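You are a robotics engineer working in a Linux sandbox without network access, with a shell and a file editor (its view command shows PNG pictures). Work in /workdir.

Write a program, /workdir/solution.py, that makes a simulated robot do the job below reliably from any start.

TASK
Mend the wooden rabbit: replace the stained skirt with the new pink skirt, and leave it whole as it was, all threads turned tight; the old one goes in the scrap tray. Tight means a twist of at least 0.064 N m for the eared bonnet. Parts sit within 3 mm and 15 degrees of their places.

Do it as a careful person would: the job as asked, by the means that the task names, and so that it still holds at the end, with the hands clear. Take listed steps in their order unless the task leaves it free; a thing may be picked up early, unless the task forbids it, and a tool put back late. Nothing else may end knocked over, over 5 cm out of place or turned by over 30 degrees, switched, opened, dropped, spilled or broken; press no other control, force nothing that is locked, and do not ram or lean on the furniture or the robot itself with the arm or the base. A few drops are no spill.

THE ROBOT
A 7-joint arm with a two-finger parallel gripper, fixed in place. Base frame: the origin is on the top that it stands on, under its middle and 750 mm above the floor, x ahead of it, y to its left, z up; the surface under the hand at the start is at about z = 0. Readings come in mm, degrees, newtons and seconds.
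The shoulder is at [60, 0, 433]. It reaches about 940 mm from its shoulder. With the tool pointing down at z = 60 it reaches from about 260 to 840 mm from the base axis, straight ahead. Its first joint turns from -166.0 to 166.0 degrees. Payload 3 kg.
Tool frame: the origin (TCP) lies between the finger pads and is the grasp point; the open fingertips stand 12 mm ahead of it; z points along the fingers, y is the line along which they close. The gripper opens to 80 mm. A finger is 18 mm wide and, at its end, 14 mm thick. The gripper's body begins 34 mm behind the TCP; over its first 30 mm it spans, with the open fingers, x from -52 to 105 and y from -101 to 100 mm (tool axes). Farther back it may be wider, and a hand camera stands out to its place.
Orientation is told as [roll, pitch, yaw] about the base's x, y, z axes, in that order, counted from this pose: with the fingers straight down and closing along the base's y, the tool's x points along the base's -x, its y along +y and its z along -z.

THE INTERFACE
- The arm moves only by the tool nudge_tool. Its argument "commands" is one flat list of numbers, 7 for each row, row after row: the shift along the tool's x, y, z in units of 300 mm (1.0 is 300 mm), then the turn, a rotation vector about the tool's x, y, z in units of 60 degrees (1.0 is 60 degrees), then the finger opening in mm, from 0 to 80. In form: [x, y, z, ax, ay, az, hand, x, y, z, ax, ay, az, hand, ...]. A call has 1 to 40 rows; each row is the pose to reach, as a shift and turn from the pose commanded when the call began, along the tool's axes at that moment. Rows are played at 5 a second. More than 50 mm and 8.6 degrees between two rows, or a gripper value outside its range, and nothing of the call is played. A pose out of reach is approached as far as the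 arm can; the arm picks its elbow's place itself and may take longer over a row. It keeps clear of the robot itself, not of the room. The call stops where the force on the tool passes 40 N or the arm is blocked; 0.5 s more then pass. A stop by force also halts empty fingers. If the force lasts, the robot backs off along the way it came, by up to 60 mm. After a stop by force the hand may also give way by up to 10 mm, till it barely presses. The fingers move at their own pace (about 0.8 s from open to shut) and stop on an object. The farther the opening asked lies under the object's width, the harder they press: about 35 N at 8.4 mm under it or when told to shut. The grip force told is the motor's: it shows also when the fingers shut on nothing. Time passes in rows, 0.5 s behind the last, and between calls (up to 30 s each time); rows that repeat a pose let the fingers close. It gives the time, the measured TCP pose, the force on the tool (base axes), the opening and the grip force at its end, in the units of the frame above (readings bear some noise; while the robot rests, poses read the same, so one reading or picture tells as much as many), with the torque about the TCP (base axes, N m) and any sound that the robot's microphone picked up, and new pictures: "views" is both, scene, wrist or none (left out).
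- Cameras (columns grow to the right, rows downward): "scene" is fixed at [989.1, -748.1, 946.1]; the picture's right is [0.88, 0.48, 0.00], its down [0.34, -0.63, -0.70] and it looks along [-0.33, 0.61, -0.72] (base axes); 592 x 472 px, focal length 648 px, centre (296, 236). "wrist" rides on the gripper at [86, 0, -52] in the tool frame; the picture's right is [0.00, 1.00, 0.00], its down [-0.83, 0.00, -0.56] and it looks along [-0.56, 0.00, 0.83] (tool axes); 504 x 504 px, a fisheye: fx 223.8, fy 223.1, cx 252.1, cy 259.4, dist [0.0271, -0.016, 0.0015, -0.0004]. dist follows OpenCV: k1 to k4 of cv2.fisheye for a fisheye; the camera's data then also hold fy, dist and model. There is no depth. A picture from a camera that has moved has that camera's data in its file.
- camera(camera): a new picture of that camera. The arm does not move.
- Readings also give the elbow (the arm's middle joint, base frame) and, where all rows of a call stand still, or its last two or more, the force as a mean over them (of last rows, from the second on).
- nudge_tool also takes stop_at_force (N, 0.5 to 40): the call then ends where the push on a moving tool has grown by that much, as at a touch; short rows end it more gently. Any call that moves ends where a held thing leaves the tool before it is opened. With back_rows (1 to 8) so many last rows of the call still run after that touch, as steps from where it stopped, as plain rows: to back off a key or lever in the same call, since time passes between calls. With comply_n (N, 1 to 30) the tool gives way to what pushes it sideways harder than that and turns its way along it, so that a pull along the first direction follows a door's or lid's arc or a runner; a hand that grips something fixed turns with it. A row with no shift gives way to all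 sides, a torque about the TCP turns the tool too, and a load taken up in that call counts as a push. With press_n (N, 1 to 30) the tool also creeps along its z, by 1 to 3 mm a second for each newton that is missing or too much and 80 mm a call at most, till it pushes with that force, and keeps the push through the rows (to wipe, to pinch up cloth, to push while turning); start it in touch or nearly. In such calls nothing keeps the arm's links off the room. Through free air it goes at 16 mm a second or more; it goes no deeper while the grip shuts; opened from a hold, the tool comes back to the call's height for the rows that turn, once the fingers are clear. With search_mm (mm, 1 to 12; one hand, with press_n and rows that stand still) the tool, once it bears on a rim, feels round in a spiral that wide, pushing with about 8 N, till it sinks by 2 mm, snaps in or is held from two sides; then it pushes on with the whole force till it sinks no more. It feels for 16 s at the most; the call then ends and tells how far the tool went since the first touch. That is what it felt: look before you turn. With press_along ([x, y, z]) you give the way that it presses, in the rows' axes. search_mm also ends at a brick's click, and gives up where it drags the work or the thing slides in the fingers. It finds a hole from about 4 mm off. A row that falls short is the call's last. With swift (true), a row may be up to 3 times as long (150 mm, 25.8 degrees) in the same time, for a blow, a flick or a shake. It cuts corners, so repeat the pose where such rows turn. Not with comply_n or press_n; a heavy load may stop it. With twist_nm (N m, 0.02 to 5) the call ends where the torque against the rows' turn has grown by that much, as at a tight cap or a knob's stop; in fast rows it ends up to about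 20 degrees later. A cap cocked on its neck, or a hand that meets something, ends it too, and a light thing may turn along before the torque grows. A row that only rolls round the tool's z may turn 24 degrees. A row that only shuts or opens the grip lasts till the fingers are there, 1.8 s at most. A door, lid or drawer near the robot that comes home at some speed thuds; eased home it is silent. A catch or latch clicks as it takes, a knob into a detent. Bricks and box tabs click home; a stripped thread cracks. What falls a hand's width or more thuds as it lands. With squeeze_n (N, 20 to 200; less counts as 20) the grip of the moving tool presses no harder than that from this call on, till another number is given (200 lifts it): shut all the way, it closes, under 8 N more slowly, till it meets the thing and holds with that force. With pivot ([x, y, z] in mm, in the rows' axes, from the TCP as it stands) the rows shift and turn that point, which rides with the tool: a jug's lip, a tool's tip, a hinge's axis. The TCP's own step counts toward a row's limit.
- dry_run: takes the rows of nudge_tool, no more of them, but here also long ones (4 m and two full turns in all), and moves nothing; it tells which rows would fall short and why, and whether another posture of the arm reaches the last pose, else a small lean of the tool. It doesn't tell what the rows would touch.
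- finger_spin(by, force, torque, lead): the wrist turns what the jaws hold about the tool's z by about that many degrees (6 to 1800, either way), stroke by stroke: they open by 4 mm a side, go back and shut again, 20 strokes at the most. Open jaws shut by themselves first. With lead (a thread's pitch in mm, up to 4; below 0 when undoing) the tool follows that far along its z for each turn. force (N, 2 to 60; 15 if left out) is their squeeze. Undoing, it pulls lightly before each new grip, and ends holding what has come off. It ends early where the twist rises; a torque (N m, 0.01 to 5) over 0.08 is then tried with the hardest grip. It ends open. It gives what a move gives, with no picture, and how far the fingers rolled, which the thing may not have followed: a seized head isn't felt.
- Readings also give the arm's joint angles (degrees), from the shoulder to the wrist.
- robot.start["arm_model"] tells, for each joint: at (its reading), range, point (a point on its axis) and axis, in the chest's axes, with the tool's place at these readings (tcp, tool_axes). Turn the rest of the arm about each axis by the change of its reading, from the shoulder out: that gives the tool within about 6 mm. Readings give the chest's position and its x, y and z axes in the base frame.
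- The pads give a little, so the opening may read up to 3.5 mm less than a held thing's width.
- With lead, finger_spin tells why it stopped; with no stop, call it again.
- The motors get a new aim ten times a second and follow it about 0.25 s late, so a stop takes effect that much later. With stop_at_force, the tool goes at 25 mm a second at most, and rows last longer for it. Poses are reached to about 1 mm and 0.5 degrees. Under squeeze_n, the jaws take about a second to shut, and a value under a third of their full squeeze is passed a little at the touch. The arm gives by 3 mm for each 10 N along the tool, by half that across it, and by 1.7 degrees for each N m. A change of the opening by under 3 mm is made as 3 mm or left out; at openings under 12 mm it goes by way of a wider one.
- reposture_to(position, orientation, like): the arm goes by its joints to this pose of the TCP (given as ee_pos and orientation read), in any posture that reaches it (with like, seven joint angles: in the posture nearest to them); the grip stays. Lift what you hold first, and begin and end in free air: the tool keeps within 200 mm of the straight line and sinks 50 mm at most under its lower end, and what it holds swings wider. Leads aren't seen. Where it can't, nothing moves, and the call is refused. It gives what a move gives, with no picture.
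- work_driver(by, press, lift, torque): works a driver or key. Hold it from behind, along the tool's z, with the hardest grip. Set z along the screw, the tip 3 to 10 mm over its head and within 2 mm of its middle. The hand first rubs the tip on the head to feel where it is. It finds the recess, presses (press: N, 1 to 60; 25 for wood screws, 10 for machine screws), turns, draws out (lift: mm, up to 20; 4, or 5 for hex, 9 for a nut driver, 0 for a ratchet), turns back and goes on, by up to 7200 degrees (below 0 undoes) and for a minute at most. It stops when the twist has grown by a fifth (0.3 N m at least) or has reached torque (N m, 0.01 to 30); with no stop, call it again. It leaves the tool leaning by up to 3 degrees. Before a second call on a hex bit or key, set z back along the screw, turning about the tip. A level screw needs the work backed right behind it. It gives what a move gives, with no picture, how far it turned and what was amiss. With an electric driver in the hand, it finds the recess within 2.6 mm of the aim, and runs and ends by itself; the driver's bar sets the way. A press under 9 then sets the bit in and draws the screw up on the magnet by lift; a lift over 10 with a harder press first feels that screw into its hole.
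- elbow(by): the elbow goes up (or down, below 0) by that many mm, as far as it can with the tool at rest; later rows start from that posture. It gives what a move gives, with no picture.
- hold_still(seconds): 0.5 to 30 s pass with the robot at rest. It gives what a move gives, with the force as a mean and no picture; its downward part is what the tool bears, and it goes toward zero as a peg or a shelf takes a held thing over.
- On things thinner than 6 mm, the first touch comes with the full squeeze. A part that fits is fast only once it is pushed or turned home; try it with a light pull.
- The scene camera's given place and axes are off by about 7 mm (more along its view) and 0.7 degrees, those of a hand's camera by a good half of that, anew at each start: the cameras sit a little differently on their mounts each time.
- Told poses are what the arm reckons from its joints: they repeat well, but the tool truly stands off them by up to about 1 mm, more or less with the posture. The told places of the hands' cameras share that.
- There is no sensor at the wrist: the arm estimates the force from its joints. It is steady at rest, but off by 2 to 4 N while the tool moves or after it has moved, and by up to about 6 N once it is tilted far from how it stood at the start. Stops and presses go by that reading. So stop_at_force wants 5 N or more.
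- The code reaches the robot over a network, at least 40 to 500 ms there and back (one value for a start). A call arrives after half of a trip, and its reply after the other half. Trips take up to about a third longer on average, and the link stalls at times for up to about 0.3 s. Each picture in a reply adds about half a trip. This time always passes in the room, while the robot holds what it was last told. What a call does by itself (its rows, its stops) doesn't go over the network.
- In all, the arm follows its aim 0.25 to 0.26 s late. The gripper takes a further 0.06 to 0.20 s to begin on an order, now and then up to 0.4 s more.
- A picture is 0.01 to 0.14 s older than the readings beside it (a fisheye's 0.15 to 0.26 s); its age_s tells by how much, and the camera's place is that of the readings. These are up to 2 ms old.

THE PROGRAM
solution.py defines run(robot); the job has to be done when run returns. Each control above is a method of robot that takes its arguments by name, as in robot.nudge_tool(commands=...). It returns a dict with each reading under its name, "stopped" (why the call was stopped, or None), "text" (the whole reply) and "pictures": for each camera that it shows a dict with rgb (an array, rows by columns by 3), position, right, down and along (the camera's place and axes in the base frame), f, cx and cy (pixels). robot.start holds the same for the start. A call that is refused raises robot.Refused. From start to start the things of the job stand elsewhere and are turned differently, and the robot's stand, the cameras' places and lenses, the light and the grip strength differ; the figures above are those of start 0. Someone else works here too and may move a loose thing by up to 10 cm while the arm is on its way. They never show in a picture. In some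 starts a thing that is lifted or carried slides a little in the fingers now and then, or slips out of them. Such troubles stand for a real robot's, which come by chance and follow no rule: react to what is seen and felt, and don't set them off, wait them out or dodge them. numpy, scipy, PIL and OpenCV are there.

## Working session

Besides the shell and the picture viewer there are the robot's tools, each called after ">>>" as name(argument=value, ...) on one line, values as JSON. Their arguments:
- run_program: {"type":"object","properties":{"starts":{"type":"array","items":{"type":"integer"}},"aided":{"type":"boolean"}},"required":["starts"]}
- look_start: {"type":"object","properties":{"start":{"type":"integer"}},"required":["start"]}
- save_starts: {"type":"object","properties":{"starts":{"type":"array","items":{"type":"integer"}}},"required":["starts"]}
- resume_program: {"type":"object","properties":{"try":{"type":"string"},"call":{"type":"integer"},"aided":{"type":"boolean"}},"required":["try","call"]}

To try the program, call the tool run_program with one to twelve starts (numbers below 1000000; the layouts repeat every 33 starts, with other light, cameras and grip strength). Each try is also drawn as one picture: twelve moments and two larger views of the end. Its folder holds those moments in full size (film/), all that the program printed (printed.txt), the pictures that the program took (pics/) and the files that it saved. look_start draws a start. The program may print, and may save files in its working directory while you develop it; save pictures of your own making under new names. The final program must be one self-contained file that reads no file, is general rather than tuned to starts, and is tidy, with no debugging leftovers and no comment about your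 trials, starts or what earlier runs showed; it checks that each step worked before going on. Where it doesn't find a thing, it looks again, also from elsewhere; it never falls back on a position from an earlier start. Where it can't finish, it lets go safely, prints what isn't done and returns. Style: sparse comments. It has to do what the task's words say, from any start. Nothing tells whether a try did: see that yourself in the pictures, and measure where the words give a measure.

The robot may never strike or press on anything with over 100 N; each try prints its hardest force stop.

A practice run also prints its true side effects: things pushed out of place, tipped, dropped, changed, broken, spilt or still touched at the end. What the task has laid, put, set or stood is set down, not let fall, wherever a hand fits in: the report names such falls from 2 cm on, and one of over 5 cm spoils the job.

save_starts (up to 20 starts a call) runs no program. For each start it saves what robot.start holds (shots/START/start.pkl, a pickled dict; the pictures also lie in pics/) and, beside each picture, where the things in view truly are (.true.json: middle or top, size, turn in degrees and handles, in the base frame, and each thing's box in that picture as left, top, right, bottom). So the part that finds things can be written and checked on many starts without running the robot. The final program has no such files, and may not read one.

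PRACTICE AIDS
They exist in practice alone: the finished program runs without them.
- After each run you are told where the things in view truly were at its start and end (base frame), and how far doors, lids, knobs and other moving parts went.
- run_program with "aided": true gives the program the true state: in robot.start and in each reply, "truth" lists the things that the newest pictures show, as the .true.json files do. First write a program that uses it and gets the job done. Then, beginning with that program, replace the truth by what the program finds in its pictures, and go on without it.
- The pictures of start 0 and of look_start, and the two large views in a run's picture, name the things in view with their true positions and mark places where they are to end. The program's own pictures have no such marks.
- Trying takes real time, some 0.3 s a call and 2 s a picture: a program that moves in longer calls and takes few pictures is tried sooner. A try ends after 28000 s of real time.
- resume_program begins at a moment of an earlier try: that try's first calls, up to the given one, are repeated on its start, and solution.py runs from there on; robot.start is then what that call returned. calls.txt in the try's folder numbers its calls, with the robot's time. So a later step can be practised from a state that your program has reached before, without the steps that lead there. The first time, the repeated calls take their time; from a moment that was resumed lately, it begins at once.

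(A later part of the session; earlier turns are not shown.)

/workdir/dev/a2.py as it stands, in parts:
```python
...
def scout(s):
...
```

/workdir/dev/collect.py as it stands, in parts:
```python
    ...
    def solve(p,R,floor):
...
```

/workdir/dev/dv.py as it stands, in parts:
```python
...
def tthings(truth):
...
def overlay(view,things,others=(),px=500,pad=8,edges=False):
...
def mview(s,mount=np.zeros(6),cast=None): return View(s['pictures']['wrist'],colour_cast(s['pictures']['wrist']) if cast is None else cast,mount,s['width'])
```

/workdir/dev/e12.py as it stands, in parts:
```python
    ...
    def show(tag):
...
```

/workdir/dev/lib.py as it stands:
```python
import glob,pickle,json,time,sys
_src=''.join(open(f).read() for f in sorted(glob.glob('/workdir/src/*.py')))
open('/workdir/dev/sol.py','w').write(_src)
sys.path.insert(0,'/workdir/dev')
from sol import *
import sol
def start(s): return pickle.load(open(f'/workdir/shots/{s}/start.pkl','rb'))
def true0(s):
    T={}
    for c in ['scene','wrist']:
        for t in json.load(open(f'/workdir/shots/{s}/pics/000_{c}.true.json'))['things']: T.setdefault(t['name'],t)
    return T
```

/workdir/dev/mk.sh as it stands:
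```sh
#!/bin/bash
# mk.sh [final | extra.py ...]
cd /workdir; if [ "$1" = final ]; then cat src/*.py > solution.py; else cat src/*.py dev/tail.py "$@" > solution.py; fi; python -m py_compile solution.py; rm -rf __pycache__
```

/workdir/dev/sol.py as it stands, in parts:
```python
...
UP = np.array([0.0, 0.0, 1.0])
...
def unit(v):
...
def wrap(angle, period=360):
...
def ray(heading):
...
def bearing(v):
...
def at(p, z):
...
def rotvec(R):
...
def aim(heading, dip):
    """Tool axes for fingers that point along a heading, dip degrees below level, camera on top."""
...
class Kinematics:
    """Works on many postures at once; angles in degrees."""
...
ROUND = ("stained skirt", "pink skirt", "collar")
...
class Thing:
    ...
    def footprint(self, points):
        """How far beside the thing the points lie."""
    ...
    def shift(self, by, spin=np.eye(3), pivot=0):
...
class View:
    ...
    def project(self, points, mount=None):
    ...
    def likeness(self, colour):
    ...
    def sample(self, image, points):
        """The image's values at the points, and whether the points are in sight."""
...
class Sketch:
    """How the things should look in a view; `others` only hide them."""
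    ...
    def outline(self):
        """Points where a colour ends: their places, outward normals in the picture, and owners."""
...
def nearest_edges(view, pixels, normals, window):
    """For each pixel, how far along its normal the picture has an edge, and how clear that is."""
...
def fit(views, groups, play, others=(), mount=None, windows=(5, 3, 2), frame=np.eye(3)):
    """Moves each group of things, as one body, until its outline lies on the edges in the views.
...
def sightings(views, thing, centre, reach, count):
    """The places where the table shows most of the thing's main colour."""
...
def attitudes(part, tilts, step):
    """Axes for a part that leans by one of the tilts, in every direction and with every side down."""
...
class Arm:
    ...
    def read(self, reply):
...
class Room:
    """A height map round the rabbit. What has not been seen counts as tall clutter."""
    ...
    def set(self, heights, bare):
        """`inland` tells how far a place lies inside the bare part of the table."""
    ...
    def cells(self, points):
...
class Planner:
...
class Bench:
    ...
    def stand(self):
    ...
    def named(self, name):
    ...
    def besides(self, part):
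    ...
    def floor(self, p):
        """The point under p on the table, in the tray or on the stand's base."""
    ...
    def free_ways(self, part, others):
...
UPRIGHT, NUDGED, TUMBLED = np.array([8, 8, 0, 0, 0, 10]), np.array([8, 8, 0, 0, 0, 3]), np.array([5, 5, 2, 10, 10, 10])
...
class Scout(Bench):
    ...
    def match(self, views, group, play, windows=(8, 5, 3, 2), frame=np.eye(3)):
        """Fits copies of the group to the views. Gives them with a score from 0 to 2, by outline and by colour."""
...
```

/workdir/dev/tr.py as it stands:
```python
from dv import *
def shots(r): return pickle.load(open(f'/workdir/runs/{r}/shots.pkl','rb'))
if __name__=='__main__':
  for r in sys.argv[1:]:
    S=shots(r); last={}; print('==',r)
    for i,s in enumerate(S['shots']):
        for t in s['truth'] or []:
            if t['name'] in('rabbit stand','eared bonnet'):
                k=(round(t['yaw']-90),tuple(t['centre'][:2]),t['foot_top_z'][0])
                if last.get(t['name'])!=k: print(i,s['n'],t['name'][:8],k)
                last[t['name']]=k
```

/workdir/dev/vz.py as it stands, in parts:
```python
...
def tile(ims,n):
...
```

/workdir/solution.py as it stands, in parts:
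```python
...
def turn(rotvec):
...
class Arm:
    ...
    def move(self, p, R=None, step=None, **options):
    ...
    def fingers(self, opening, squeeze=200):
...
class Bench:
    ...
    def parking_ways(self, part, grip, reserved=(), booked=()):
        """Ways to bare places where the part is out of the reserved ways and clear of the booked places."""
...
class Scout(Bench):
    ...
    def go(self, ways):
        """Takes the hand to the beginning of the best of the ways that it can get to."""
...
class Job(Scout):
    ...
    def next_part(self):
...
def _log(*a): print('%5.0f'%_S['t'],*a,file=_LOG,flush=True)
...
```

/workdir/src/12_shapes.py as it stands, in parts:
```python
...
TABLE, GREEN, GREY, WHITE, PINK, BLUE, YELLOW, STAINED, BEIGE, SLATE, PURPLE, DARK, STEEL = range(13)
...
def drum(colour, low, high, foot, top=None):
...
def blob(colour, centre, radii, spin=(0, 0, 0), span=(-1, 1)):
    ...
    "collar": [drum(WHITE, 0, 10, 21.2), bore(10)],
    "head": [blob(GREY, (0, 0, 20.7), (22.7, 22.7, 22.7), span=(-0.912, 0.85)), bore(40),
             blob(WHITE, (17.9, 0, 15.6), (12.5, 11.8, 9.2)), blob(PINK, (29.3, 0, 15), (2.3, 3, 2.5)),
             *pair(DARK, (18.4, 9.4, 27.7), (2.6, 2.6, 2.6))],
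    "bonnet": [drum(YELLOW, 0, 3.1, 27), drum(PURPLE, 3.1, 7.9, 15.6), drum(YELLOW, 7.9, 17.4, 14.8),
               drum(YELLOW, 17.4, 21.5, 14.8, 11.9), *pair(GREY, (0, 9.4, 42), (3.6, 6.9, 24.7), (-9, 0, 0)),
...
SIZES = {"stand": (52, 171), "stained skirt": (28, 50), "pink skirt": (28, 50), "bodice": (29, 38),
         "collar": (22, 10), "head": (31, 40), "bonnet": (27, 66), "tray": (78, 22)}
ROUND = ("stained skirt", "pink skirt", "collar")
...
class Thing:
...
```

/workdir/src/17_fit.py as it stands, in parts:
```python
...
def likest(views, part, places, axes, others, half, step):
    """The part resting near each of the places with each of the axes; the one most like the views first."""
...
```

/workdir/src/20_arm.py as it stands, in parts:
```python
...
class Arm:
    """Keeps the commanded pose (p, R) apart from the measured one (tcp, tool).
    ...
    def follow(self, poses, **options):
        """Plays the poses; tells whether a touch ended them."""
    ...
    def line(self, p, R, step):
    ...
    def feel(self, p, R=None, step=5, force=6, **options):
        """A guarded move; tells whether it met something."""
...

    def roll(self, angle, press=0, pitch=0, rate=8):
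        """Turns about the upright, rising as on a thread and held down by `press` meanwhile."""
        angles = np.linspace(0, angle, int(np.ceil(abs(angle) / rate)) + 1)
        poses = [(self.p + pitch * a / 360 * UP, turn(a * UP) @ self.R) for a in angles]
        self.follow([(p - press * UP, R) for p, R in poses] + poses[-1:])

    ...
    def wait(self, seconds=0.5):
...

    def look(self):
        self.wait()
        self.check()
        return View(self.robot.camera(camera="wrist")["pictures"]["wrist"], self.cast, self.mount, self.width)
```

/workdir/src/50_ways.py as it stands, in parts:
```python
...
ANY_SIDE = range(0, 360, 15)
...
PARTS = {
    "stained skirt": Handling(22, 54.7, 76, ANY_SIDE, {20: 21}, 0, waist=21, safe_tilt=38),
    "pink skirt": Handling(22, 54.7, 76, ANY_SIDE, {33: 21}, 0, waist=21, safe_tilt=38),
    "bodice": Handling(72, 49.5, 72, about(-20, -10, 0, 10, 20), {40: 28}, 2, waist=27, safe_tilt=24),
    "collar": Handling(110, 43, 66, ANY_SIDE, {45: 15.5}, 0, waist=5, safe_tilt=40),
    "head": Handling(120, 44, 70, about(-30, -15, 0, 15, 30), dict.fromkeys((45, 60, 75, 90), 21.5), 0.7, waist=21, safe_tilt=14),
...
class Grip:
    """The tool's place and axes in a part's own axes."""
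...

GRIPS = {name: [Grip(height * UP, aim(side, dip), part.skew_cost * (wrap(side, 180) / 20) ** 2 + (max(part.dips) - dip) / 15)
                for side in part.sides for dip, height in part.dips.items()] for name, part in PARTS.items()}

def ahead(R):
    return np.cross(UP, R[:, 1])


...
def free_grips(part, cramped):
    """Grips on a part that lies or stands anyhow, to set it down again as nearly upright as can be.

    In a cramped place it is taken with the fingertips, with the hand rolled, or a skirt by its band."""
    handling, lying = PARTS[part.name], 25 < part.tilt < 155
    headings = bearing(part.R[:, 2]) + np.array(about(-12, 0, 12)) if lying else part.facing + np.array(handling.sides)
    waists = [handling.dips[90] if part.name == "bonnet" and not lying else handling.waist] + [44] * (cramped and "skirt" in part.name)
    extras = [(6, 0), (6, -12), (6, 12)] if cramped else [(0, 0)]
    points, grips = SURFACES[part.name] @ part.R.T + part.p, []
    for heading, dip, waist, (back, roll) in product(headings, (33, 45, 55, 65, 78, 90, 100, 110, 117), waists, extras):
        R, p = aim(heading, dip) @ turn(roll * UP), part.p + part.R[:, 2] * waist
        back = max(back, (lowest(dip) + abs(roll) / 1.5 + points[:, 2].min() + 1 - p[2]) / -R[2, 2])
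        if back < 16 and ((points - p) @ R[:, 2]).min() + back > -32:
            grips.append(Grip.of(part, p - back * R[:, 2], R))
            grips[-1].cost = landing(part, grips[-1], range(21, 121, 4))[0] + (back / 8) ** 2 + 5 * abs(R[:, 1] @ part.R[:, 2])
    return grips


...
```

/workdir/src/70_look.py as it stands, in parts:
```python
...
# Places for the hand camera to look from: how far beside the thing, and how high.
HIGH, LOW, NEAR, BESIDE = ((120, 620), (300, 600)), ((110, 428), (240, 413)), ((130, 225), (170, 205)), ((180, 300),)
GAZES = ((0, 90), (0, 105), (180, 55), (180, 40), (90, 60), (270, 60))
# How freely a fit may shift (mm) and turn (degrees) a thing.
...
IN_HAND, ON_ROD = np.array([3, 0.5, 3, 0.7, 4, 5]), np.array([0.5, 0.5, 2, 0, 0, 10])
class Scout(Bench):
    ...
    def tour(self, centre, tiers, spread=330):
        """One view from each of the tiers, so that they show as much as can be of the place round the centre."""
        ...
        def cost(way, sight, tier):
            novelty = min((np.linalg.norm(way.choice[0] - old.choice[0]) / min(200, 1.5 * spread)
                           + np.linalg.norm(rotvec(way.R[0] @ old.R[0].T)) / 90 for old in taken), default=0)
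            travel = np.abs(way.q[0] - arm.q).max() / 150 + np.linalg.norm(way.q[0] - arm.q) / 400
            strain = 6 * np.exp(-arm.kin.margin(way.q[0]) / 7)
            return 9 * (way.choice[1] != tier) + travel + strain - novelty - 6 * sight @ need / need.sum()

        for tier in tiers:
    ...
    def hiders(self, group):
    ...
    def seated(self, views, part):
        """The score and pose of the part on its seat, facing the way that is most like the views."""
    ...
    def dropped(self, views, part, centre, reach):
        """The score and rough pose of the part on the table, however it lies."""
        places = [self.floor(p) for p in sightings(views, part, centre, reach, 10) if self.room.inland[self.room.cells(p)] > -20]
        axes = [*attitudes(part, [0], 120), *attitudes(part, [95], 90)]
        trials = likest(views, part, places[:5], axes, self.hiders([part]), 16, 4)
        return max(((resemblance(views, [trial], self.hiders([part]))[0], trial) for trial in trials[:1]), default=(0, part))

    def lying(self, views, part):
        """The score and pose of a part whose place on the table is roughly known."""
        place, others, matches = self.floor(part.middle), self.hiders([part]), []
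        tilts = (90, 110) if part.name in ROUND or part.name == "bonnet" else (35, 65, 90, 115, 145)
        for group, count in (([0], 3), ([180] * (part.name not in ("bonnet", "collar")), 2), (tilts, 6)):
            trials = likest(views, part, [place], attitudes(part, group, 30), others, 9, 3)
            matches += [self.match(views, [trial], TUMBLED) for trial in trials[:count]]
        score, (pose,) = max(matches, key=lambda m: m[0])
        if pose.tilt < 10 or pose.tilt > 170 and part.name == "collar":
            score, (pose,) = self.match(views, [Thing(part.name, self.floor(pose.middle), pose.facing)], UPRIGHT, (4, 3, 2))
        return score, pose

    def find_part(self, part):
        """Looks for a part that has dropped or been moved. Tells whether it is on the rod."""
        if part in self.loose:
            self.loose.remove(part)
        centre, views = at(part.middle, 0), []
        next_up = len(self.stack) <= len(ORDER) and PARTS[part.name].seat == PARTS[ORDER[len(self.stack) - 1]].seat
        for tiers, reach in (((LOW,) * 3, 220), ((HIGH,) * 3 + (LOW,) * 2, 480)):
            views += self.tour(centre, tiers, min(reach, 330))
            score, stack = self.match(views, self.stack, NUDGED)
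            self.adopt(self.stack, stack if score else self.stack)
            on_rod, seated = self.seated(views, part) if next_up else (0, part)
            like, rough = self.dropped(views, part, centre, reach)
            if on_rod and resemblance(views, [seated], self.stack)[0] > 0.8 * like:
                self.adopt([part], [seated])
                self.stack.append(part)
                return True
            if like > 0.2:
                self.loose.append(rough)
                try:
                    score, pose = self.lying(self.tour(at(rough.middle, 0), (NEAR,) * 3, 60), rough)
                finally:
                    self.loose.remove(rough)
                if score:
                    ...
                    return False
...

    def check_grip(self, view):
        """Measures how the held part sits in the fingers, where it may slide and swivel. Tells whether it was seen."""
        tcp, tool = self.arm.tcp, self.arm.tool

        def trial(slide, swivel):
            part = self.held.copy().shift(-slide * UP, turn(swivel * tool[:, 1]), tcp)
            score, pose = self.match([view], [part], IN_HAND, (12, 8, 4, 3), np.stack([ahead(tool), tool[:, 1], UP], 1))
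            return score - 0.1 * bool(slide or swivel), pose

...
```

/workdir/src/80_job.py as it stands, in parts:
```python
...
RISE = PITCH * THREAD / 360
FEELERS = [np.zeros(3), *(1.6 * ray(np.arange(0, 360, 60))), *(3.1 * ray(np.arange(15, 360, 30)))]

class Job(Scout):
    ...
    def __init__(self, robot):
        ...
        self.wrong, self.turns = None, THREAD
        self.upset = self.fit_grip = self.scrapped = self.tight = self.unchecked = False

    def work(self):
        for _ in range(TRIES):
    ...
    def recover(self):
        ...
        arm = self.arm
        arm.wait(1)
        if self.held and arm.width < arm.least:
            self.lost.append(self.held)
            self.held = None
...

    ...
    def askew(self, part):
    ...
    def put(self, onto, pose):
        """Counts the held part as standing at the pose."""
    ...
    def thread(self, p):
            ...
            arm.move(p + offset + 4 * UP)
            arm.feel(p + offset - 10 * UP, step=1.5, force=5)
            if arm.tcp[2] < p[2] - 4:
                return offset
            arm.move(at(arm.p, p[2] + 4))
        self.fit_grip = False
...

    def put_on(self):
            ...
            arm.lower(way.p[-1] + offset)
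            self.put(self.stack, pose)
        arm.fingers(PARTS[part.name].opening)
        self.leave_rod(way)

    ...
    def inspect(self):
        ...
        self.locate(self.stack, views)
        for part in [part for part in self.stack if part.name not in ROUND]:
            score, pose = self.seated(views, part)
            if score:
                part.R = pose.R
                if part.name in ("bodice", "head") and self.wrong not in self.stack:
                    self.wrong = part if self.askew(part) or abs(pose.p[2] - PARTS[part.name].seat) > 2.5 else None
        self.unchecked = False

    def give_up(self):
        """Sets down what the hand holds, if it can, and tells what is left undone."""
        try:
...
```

```bash
cd /workdir/dev && cat > b4.py <<'EOF'
from a2 import *
rows=[]
for r in ('033_start7','030_start7','022_start1','022_start4','022_start5','024_start2','029_start7'):
    for s in shots(r)['shots']:
        if not s['truth'] or 'wrist' not in s['pictures']: continue
        t=[t for t in s['truth'] if t['name']=='wooden rabbit head']
        if not t or t[0]['tilt']>2: continue
        TT=tthings(s['truth']); T=TT['head']; v=mview(s,s['mount'],s.get('cast'))
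        d=np.linalg.norm(T.middle-v.origin)
        if d>210 or not s['mount'].any(): continue
        pl,n,_=Sketch(v,[T],[x for k,x in TT.items() if k!='head']).outline()
        if len(pl)<50: continue
        loc=(pl-T.p)@T.R-(0,0,20.7); ok=(abs(np.linalg.norm(loc,axis=1)-22.7)<0.8)&(loc[:,0]<14)
        px=v.project(pl); ok&=(((px-v.project(T.p+20.7*UP))*n).sum(1)>0.85*22.7/d*224)
        off,w=nearest_edges(v,px,n,4); ok&=w>0.5
        if ok.sum()<40: continue
        A=np.c_[n[ok],np.ones(ok.sum())]; x=np.linalg.solve(A.T@A+np.diag([1,1,0]),A.T@off[ok])
        res=(off[ok]-n[ok]@x[:2])*d/224
        rows+=list(zip(np.degrees(np.arcsin(loc[ok,2]/23.5)),res,[d]*len(res)))
R=np.array(rows)
for lo in range(-70,70,10):
    for a,b in((0,125),(125,210)):
        m=(R[:,0]>=lo)&(R[:,0]<lo+10)&(R[:,2]>a)&(R[:,2]<=b); print(lo,m.sum(),'%.2f'%np.median(R[m,1]) if m.sum() else '',end=' | ')
    print()
EOF
python b4.py
```

```text
-70 0  | -70 0  | 
-60 0  | -60 15 -0.30 | 
-50 258 0.55 | -50 20 -0.16 | 
-40 1812 0.66 | -40 29 0.14 | 
-30 846 0.45 | -30 357 0.23 | 
-20 371 0.35 | -20 1643 0.23 | 
-10 796 0.40 | -10 1948 -0.02 | 
0 356 -0.05 | 0 4089 -0.25 | 
10 256 0.17 | 10 4368 -0.30 | 
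20 289 0.42 | 20 3684 -0.07 | 
30 367 0.34 | 30 784 0.15 | 
40 481 0.65 | 40 542 0.58 | 
50 1385 0.86 | 50 203 0.47 | 
60 0  | 60 0  | 
```

```bash
cd /workdir && python - <<'EOF'
p='src/12_shapes.py'; s=open(p).read()
s=s.replace('blob(GREY, (0, 0, 20.7), (22.7, 22.7, 22.7), span=(-0.912, 0.85))','blob(GREY, (0, 0, 20.45), (22.6, 22.6, 24), span=(-0.852, 0.815))')
s=s.replace('''    "bonnet": [drum(YELLOW''','''    "ball": [blob(GREY, (0, 0, 20), (22.9, 22.9, 22.9))],
    "bonnet": [drum(YELLOW''')
s=s.replace('"head": (31, 40), ','"head": (31, 40), "ball": (31, 40), ')
open(p,'w').write(s)
p='src/17_fit.py'; s=open(p).read()
s+='''

def head_attitudes(views, middle, count=5):
    """Axes for a head at this middle, with scores, by where its dark bore and eyes and its muzzle show."""
    axes = Rotation.random(30000, random_state=0).as_matrix()
    scores = np.zeros(len(axes))
    for view in views:
        light, scale = view.tone[..., 2], view.focal[0] / np.linalg.norm(middle - view.origin)
        dark = np.clip((cv2.GaussianBlur(light, (0, 0), 6 * scale) - cv2.GaussianBlur(light, (0, 0), 1.5 * scale)) / 0.4, 0, 1)
        for mark in np.array([(0, 0, -20), (0, 0, 20), (19.5, 10, 8), (19.5, -10, 8)]):
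            points = middle + axes @ mark
            values, seen = view.sample(dark, points[None])
            front = (unit(points - middle) * unit(view.origin - points)).sum(1)
            scores += seen[0] * np.clip(4 * front - 1.2, 0, 1) * (values[0] - 0.3)
        grey = np.maximum(view.likeness(GREY), view.likeness(WHITE)) - view.likeness(TABLE)
        for mark in np.array([(27, 4, -4), (27, -4, -4), (26, 0, -8), (27, 0, 0)]):
            values, seen = view.sample(grey, (middle + axes @ mark)[None])
            scores += 0.2 * seen[0] * values[0] * (np.linalg.norm(np.cross(axes @ mark, unit(middle - view.origin)), axis=1) > 24)
    for _ in range(count):
        best = scores.argmax()
        yield scores[best], axes[best]
        scores[(axes * axes[best]).sum((1, 2)) > 2.6] = -np.inf
'''
open(p,'w').write(s)
EOF
cd dev; cat > b5.py <<'EOF'
from a2 import *
ims=[]
for r,idx in (('025_start1',(20,21,22)),('032_start7',(32,33,34))):
    S=shots(r)['shots']; V=[mview(S[i],S[i]['mount'],S[i]['cast']) for i in idx]; sc=scout(S[idx[0]])
    rough=[t for t in sc.loose if t.name=='head'][0]; t=[t for t in S[idx[0]]['truth'] if t['name']=='wooden rabbit head'][0]; print(t)
    sc.loose.remove(rough)
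    ball=Thing('ball',at(rough.middle,2)); 
    ball=likest(V,ball,[at(rough.middle,0)],[np.eye(3)],[],12,2)[0]
    s,(ball,)=sc.match(V,[ball],np.array([5,5,2,0,0,0])); print('ball',s,ball.middle,rough.middle)
    res=[]
    for score,R in head_attitudes(V,ball.middle):
        h=Thing('head',ball.middle-20*R[:,2]); h.R=R
        m,(h2,)=sc.match(V,[h],TUMBLED/2,(4,3,2)); print('%.2f tilt %.0f -> %.2f tilt %.0f turn %.0f'%(score,h.tilt,m,h2.tilt,np.linalg.norm(rotvec(h2.R@R.T))),h2.R[:,0],h2.R[:,2]); res.append(h2)
    ims+=[overlay(v,[res[0]],px=300) for v in V]
out(tile(ims,3),'b5')
EOF
python b5.py
```

```text
{'name': 'wooden rabbit head', 'centre': [727.0, 44.0, 20.0], 'size': [45.0, 52.0, 40.0], 'yaw': -160.0, 'tilt': 97, 'foot_top_z': [-16.0, 56.0]}
ball 1.5793831188211787 [723.82  43.54  22.51] [723.53  41.31  31.04]
0.65 tilt 107 -> 1.55 tilt 101 turn 6 [ 0.81  0.04 -0.59] [-0.18  0.96 -0.19]
0.36 tilt 43 -> 1.39 tilt 40 turn 5 [ 0.89 -0.31 -0.35] [ 0.08 -0.64  0.76]
0.34 tilt 80 -> 1.41 tilt 80 turn 2 [ 0.79 -0.33 -0.51] [-0.28 -0.94  0.18]
0.15 tilt 129 -> 1.33 tilt 131 turn 3 [ 0.68 -0.22 -0.7 ] [-0.73 -0.19 -0.65]
0.14 tilt 103 -> 1.55 tilt 101 turn 2 [ 0.19 -0.16 -0.97] [-0.19  0.96 -0.19]
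{'name': 'wooden rabbit head', 'centre': [680.0, 148.0, 25.0], 'size': [45.0, 52.0, 40.0], 'yaw': 31.0, 'tilt': 140, 'foot_top_z': [-13.0, 62.0]}
ball 1.3733463828987567 [681.05 145.26  22.84] [674.8  141.42  31.04]
1.74 tilt 139 -> 1.26 tilt 139 turn 5 [-0.26  0.86  0.44] [-0.62  0.21 -0.76]
1.08 tilt 38 -> 1.28 tilt 39 turn 2 [ 0.66 -0.4  -0.63] [ 0.58 -0.25  0.77]
0.85 tilt 146 -> 1.16 tilt 142 turn 5 [0.21 0.97 0.15] [-0.57  0.25 -0.79]
0.82 tilt 144 -> 1.22 tilt 142 turn 2 [ 0.81  0.27 -0.52] [-0.58  0.21 -0.79]
0.72 tilt 40 -> 1.29 tilt 39 turn 3 [ 0.81  0.24 -0.54] [ 0.59 -0.21  0.78]
```

View /workdir/view/b5.png

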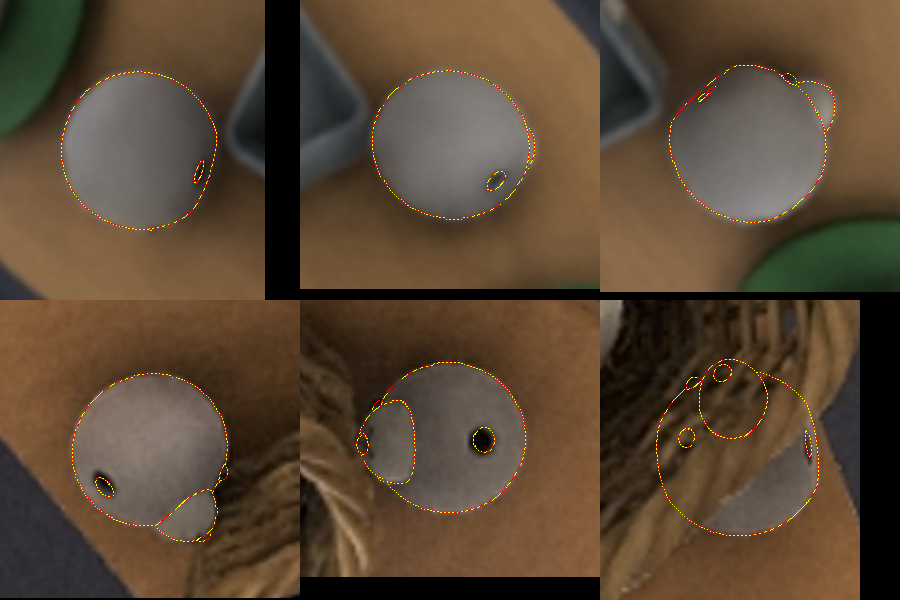

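```bash
cd /workdir && python - <<'EOF'
p='src/70_look.py'; s=open(p).read()
s=s.replace('''HIGH, LOW, NEAR, BESIDE = ((120, 620), (300, 600)), ((110, 428), (240, 413)), ((130, 225), (170, 205)), ((180, 300),)
''','''HIGH, LOW, BESIDE = ((120, 620), (300, 600)), ((110, 428), (240, 413)), ((180, 300),)
NEAR, CLOSE = ((130, 225), (170, 205)), ((135, 150), (165, 170))
''')
s=s.replace('''            return 9 * (way.choice[1] != tier) + travel + strain - novelty - 6 * sight @ need / need.sum()
''','''            line = np.linspace(centre + 25 * UP, way.choice[0], 30)[3:]
            hidden = (self.room.heights[self.room.cells(line)] > line[:, 2]).any() and spread < 200
            return 9 * (way.choice[1] != tier) + 5 * hidden + travel + strain - novelty - 6 * sight @ need / need.sum()
''')
s=s.replace('''    def look(self):
        view = self.arm.look()
        if self.held:
            self.held.R = self.arm.tool @ self.grip.R.T
            self.held.p = self.arm.tcp - self.held.R @ self.grip.p
        return view
''','''    def track(self):
        if self.held:
            self.held.R = self.arm.tool @ self.grip.R.T
            self.held.p = self.arm.tcp - self.held.R @ self.grip.p

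    def look(self):
        view = self.arm.look()
        self.track()
        return view
''')
s=s.replace('''        places = [self.floor(p) for p in sightings(views, part, centre, reach, 10) if self.room.inland[self.room.cells(p)] > -20]
''','''        taken = [thing for thing in self.loose if thing.name != "tray"]
        places = [self.floor(p) for p in sightings(views, part, centre, reach, 12)
                  if self.room.inland[self.room.cells(p)] > -20 and all(thing.footprint(p) > 5 for thing in taken)]
''')
a=s.index('    def lying(self'); b=s.index('        if pose.tilt < 10 or pose.tilt > 170')
s=s[:a]+'''    def head_matches(self, views, place):
        """Scores and poses for the head, which is placed as a ball first and then turned by its marks."""
        ball = likest(views, Thing("ball", place), [place], [np.eye(3)], self.besides(Thing("head", place)), 12, 2)[0]
        fit(views, [[ball]], TUMBLED * (1, 1, 1, 0, 0, 0), self.besides(Thing("head", place)))
        for marks, R in head_attitudes(views, ball.middle):
            head = Thing("head", ball.middle - 20 * UP).shift(0, R, ball.middle)
            score, pose = self.match(views, [head], TUMBLED / 2, (4, 3, 2))
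            yield score and max(score + 0.3 * marks, 0.1), pose

    def lying(self, views, part):
        """The score and pose of a part whose place on the table is roughly known."""
        place, others, matches = self.floor(part.middle), self.hiders([part]), []
        if part.name == "head":
            matches += self.head_matches(views, place)
        else:
            tilts = (35, 65, 90, 115, 145) if part.name == "bodice" else (90, 110)
            for group, count in (([0], 3), ([180] * (part.name not in ("bonnet", "collar")), 2), (tilts, 6)):
                trials = likest(views, part, [place], attitudes(part, group, 30), others, 9, 3)
                matches += [self.match(views, [trial], TUMBLED) for trial in trials[:count]]
        score, (pose,) = max(matches, key=lambda m: m[0])
'''+s[b:]
s=s.replace("self.tour(at(rough.middle, 0), (NEAR,) * 3, 60)","self.tour(at(rough.middle, 0), (NEAR,) + (CLOSE,) * 3, 60)")
s=s.replace('''        tcp, tool = self.arm.tcp, self.arm.tool

        def trial''','''        tcp, tool = self.arm.tcp, self.arm.tool
        play = IN_HAND * (0.05 if self.held.name == "head" else 1, 1, 1, 1, 1, 1)  # a ball's outline tells little of its distance

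        def trial''')
s=s.replace("self.match([view], [part], IN_HAND, (12","self.match([view], [part], play, (12")
s=s.replace('''ball = likest(views, Thing("ball", place), [place], [np.eye(3)], self.besides(Thing("head", place)), 12, 2)[0]
        fit(views, [[ball]], TUMBLED * (1, 1, 1, 0, 0, 0), self.besides(Thing("head", place)))''','''ball = likest(views, Thing("ball", place), [place], [np.eye(3)], others, 12, 2)[0]
        fit(views, [[ball]], TUMBLED * (1, 1, 1, 0, 0, 0), others)''').replace("def head_matches(self, views, place):","def head_matches(self, views, place, others):").replace("self.head_matches(views, place)","self.head_matches(views, place, others)")
open(p,'w').write(s)

p='src/50_ways.py'; s=open(p).read()
a=s.index('GRIPS = {name'); b=s.index('def ahead')
s=s[:a]+'''def rod_grips(name):
    """The grips for a part on the rod. The head is best held from above, with its face toward the camera."""
    part = PARTS[name]
    for side, (dip, height) in product(part.sides, part.dips.items()):
        blind = name == "head" and abs(wrap(side)) > 90
        yield Grip(height * UP, aim(side, dip), part.skew_cost * (wrap(side, 180) / 20) ** 2 + (max(part.dips) - dip) / 15 + 3 * blind)


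GRIPS = {name: list(rod_grips(name)) for name in PARTS}


'''+s[b:]
s=s.replace('''    waists = [handling''','''    headings = ANY_SIDE if cramped and part.name == "head" else headings
    waists = [handling''')
open(p,'w').write(s)

p='src/20_arm.py'; s=open(p).read()
s=s.replace('''    def roll(self''','''    def wiggle(self, p):
        """Rubs in small circles round p."""
        self.follow([(p + 1.2 * ray(heading), self.R) for heading in range(0, 540, 36)] + [(p, self.R)])

    def roll(self''')
open(p,'w').write(s)

p='src/80_job.py'; s=open(p).read()
s=s.replace("FEELERS = [np.zeros(3), *(1.6 * ray(np.arange(0, 360, 60))), *(3.1 * ray(np.arange(15, 360, 30)))]","FEELERS = [np.zeros(3), *(2 * ray(np.arange(0, 360, 60))), *(4 * ray(np.arange(15, 360, 36)))]")
s=s.replace('''            arm.feel(p + offset - 10 * UP, step=1.5, force=5)
            if arm.tcp[2] < p[2] - 4:
                return offset
''','''            for rubbed in (False, True):
                if rubbed:
                    arm.wiggle(at(p + offset, arm.tcp[2] - 2))
                arm.feel(p + offset - 12 * UP, step=1.5, force=5)
                if arm.tcp[2] < p[2] - 5:
                    return offset
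''')
s=s.replace('''        arm.wait(1)
        if self.held and arm.width''','''        arm.wait(1)
        self.track()
        if self.held and arm.width''')
s=s.replace('''            self.put(self.stack, pose)
        arm.fingers''','''            self.put(self.stack, pose)
            self.unchecked = part.name == "head"
        arm.fingers''')
a=s.index('        for part in [part for part in self.stack if part.name not in ROUND]'); b=s.index('        self.unchecked = False\n\n    def give_up')
s=s[:a]+'''        for part in [part for part in self.stack if part.name not in ROUND]:
            if part.name == "head" and part is not self.stack[-1]:
                part.R = self.stand.R  # the bonnet's brim hides its face
                continue
            score, pose = self.seated(views, part)
            if score:
                part.R = pose.R
                if part.name in ("bodice", "head") and self.wrong not in self.stack:
                    self.wrong = part if self.askew(part) or abs(pose.p[2] - PARTS[part.name].seat) > 2.5 else None
'''+s[b:]
open(p,'w').write(s)
EOF
cd dev; cat > b6.py <<'EOF'
from a2 import *
def bench(r,i):
    D=shots(r); s=D['shots'][i]; sc=scout(s)
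    arm=Arm.__new__(Arm); arm.kin=Kinematics(D['start']); arm.q=s['q']; arm.tcp=s['p']; arm.tool=s['R']; arm.least=-1
    room=Room(np.zeros(3),np.array(D['start']['pictures']['scene']['position'])); room.grid=D['room'][0]; room.set(D['room'][1],D['room'][2])
    sc.arm,sc.room,sc.planner=arm,room,Planner(arm,room); return sc,D['shots']
if __name__=='__main__':
  for r,idx in (('025_start1',(20,21,22)),('032_start7',(32,33,34))):
    sc,S=bench(r,idx[-1]); V=[mview(S[i],S[i]['mount'],S[i]['cast']) for i in idx]
    rough=sc.named('head'); t0=time.time(); s,h=sc.lying(V,rough); print(s,h.middle,h.tilt,time.time()-t0)
    c=sc.room.cells(h.middle); print(sc.room.heights[c[0]-8:c[0]+9:2,c[1]-8:c[1]+13:2].astype(int))
    t0=time.time(); W=sc.free_ways(h,sc.besides(h)); print(len(W),time.time()-t0,[(round(w.cost,1),round(w.choice[0].cost,1),round(bearing(ahead(w.R[0]))),round(np.degrees(np.arctan2(-w.R[0][2,2],w.R[0][2,0])))) for w in W[:4]])
EOF
python b6.py
```

```text
1.745192683856857 [723.8   43.44  22.38] 101.2163262438419 0.8883671760559082
[[0 0 0 0 0 0 0 0 0 0 0]
 [0 0 0 0 0 0 0 0 0 0 0]
 [0 0 0 0 0 0 0 0 0 0 0]
 [0 0 0 0 0 0 0 0 0 0 0]
 [0 0 0 0 0 0 0 0 0 0 0]
 [0 0 0 0 0 0 0 0 0 0 0]
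 [0 0 0 0 0 0 0 0 0 0 0]
 [0 0 0 0 0 0 0 0 0 0 0]
 [0 0 0 0 0 0 0 0 0 0 0]]
81 0.16669058799743652 [(np.float64(9.7), np.float64(8.2), 101, 100), (np.float64(9.8), np.float64(8.2), 101, 100), (np.float64(9.8), np.float64(8.2), 101, 100), (np.float64(9.8), np.float64(8.2), 101, 100)]
1.7886497211148806 [681.15 145.18  22.89] 139.6454691784539 0.7465002536773682
[[ 0  0  0  0  0 65 85 85 75 75 85]
 [ 0  0  0  0  0  0 85 85 75 75 85]
 [ 0  0  0  0  0  0 85 85 85 85 85]
 [ 0  0  0  0  0  0 85 85 85 85 85]
 [ 0  0  0  0  0  0 85 85 85 85 85]
 [ 0  0  0  0  0  0  0 85 85 85 85]
 [ 0  0  0  0  0  0  0  0  0 85 85]
 [ 0  0  0  0  0  0  0  0  0  0 75]
 [ 0  0  0  0  0  0  0  0  0 45 55]]
274 1.479339599609375 [(np.float64(16.2), np.float64(13.1), 124, 65), (np.float64(16.3), np.float64(13.1), 124, 65), (np.float64(16.3), np.float64(13.1), 124, 65), (np.float64(16.4), np.float64(13.9), 120, 55)]
```

```bash
cd /workdir && cat > dev/throw.py <<'EOF'
import os as _os
_START=int(_os.getcwd().split('start')[-1]) if 'start' in _os.getcwd() else -1
_CAP=2300
def _HOOK(j):
    if _S['t']>_CAP: _log('TIME CAP'); print('TIME CAP'); return False
    todo=_PLAN.get(_START,[])
    if j.held and not j.upset and not j.lost and j.fit_grip and j.held.name in todo and j.held.name==j.next_part():
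        name=j.held.name; todo.remove(name); arm=j.arm; _log('DROP',name)
        if name=='stained skirt': j.go(j.parking_ways(j.held,j.grip))
        dip=np.degrees(np.arctan2(-arm.R[2,2],arm.R[2,0])); best=None
        try: arm.move(at(arm.p,130),turn(arm.R[:,1]*(55 if dip>60 else -58))@arm.R)
        except Trouble: pass
        arm.least=-1; arm.fingers(80); j.track(); j.lost.append(j.held); j.held=None; j.upset=True; return True
EOF
echo "_PLAN={0:['head'],12:['bodice','collar'],13:['pink skirt'],16:['bonnet'],18:['stained skirt','head']}" > dev/plan.py
dev/mk.sh dev/throw.py dev/plan.py; cd dev; python - <<'EOF'
from lib import *
R=aim(0,40); R2=turn(R[:,1]*-58)@R; print(np.degrees(np.arctan2(-R2[2,2],R2[2,0])))
EOF
cd ..; python -m pyflakes solution.py 2>/dev/null | head
```

```text
97.99999999999999
```

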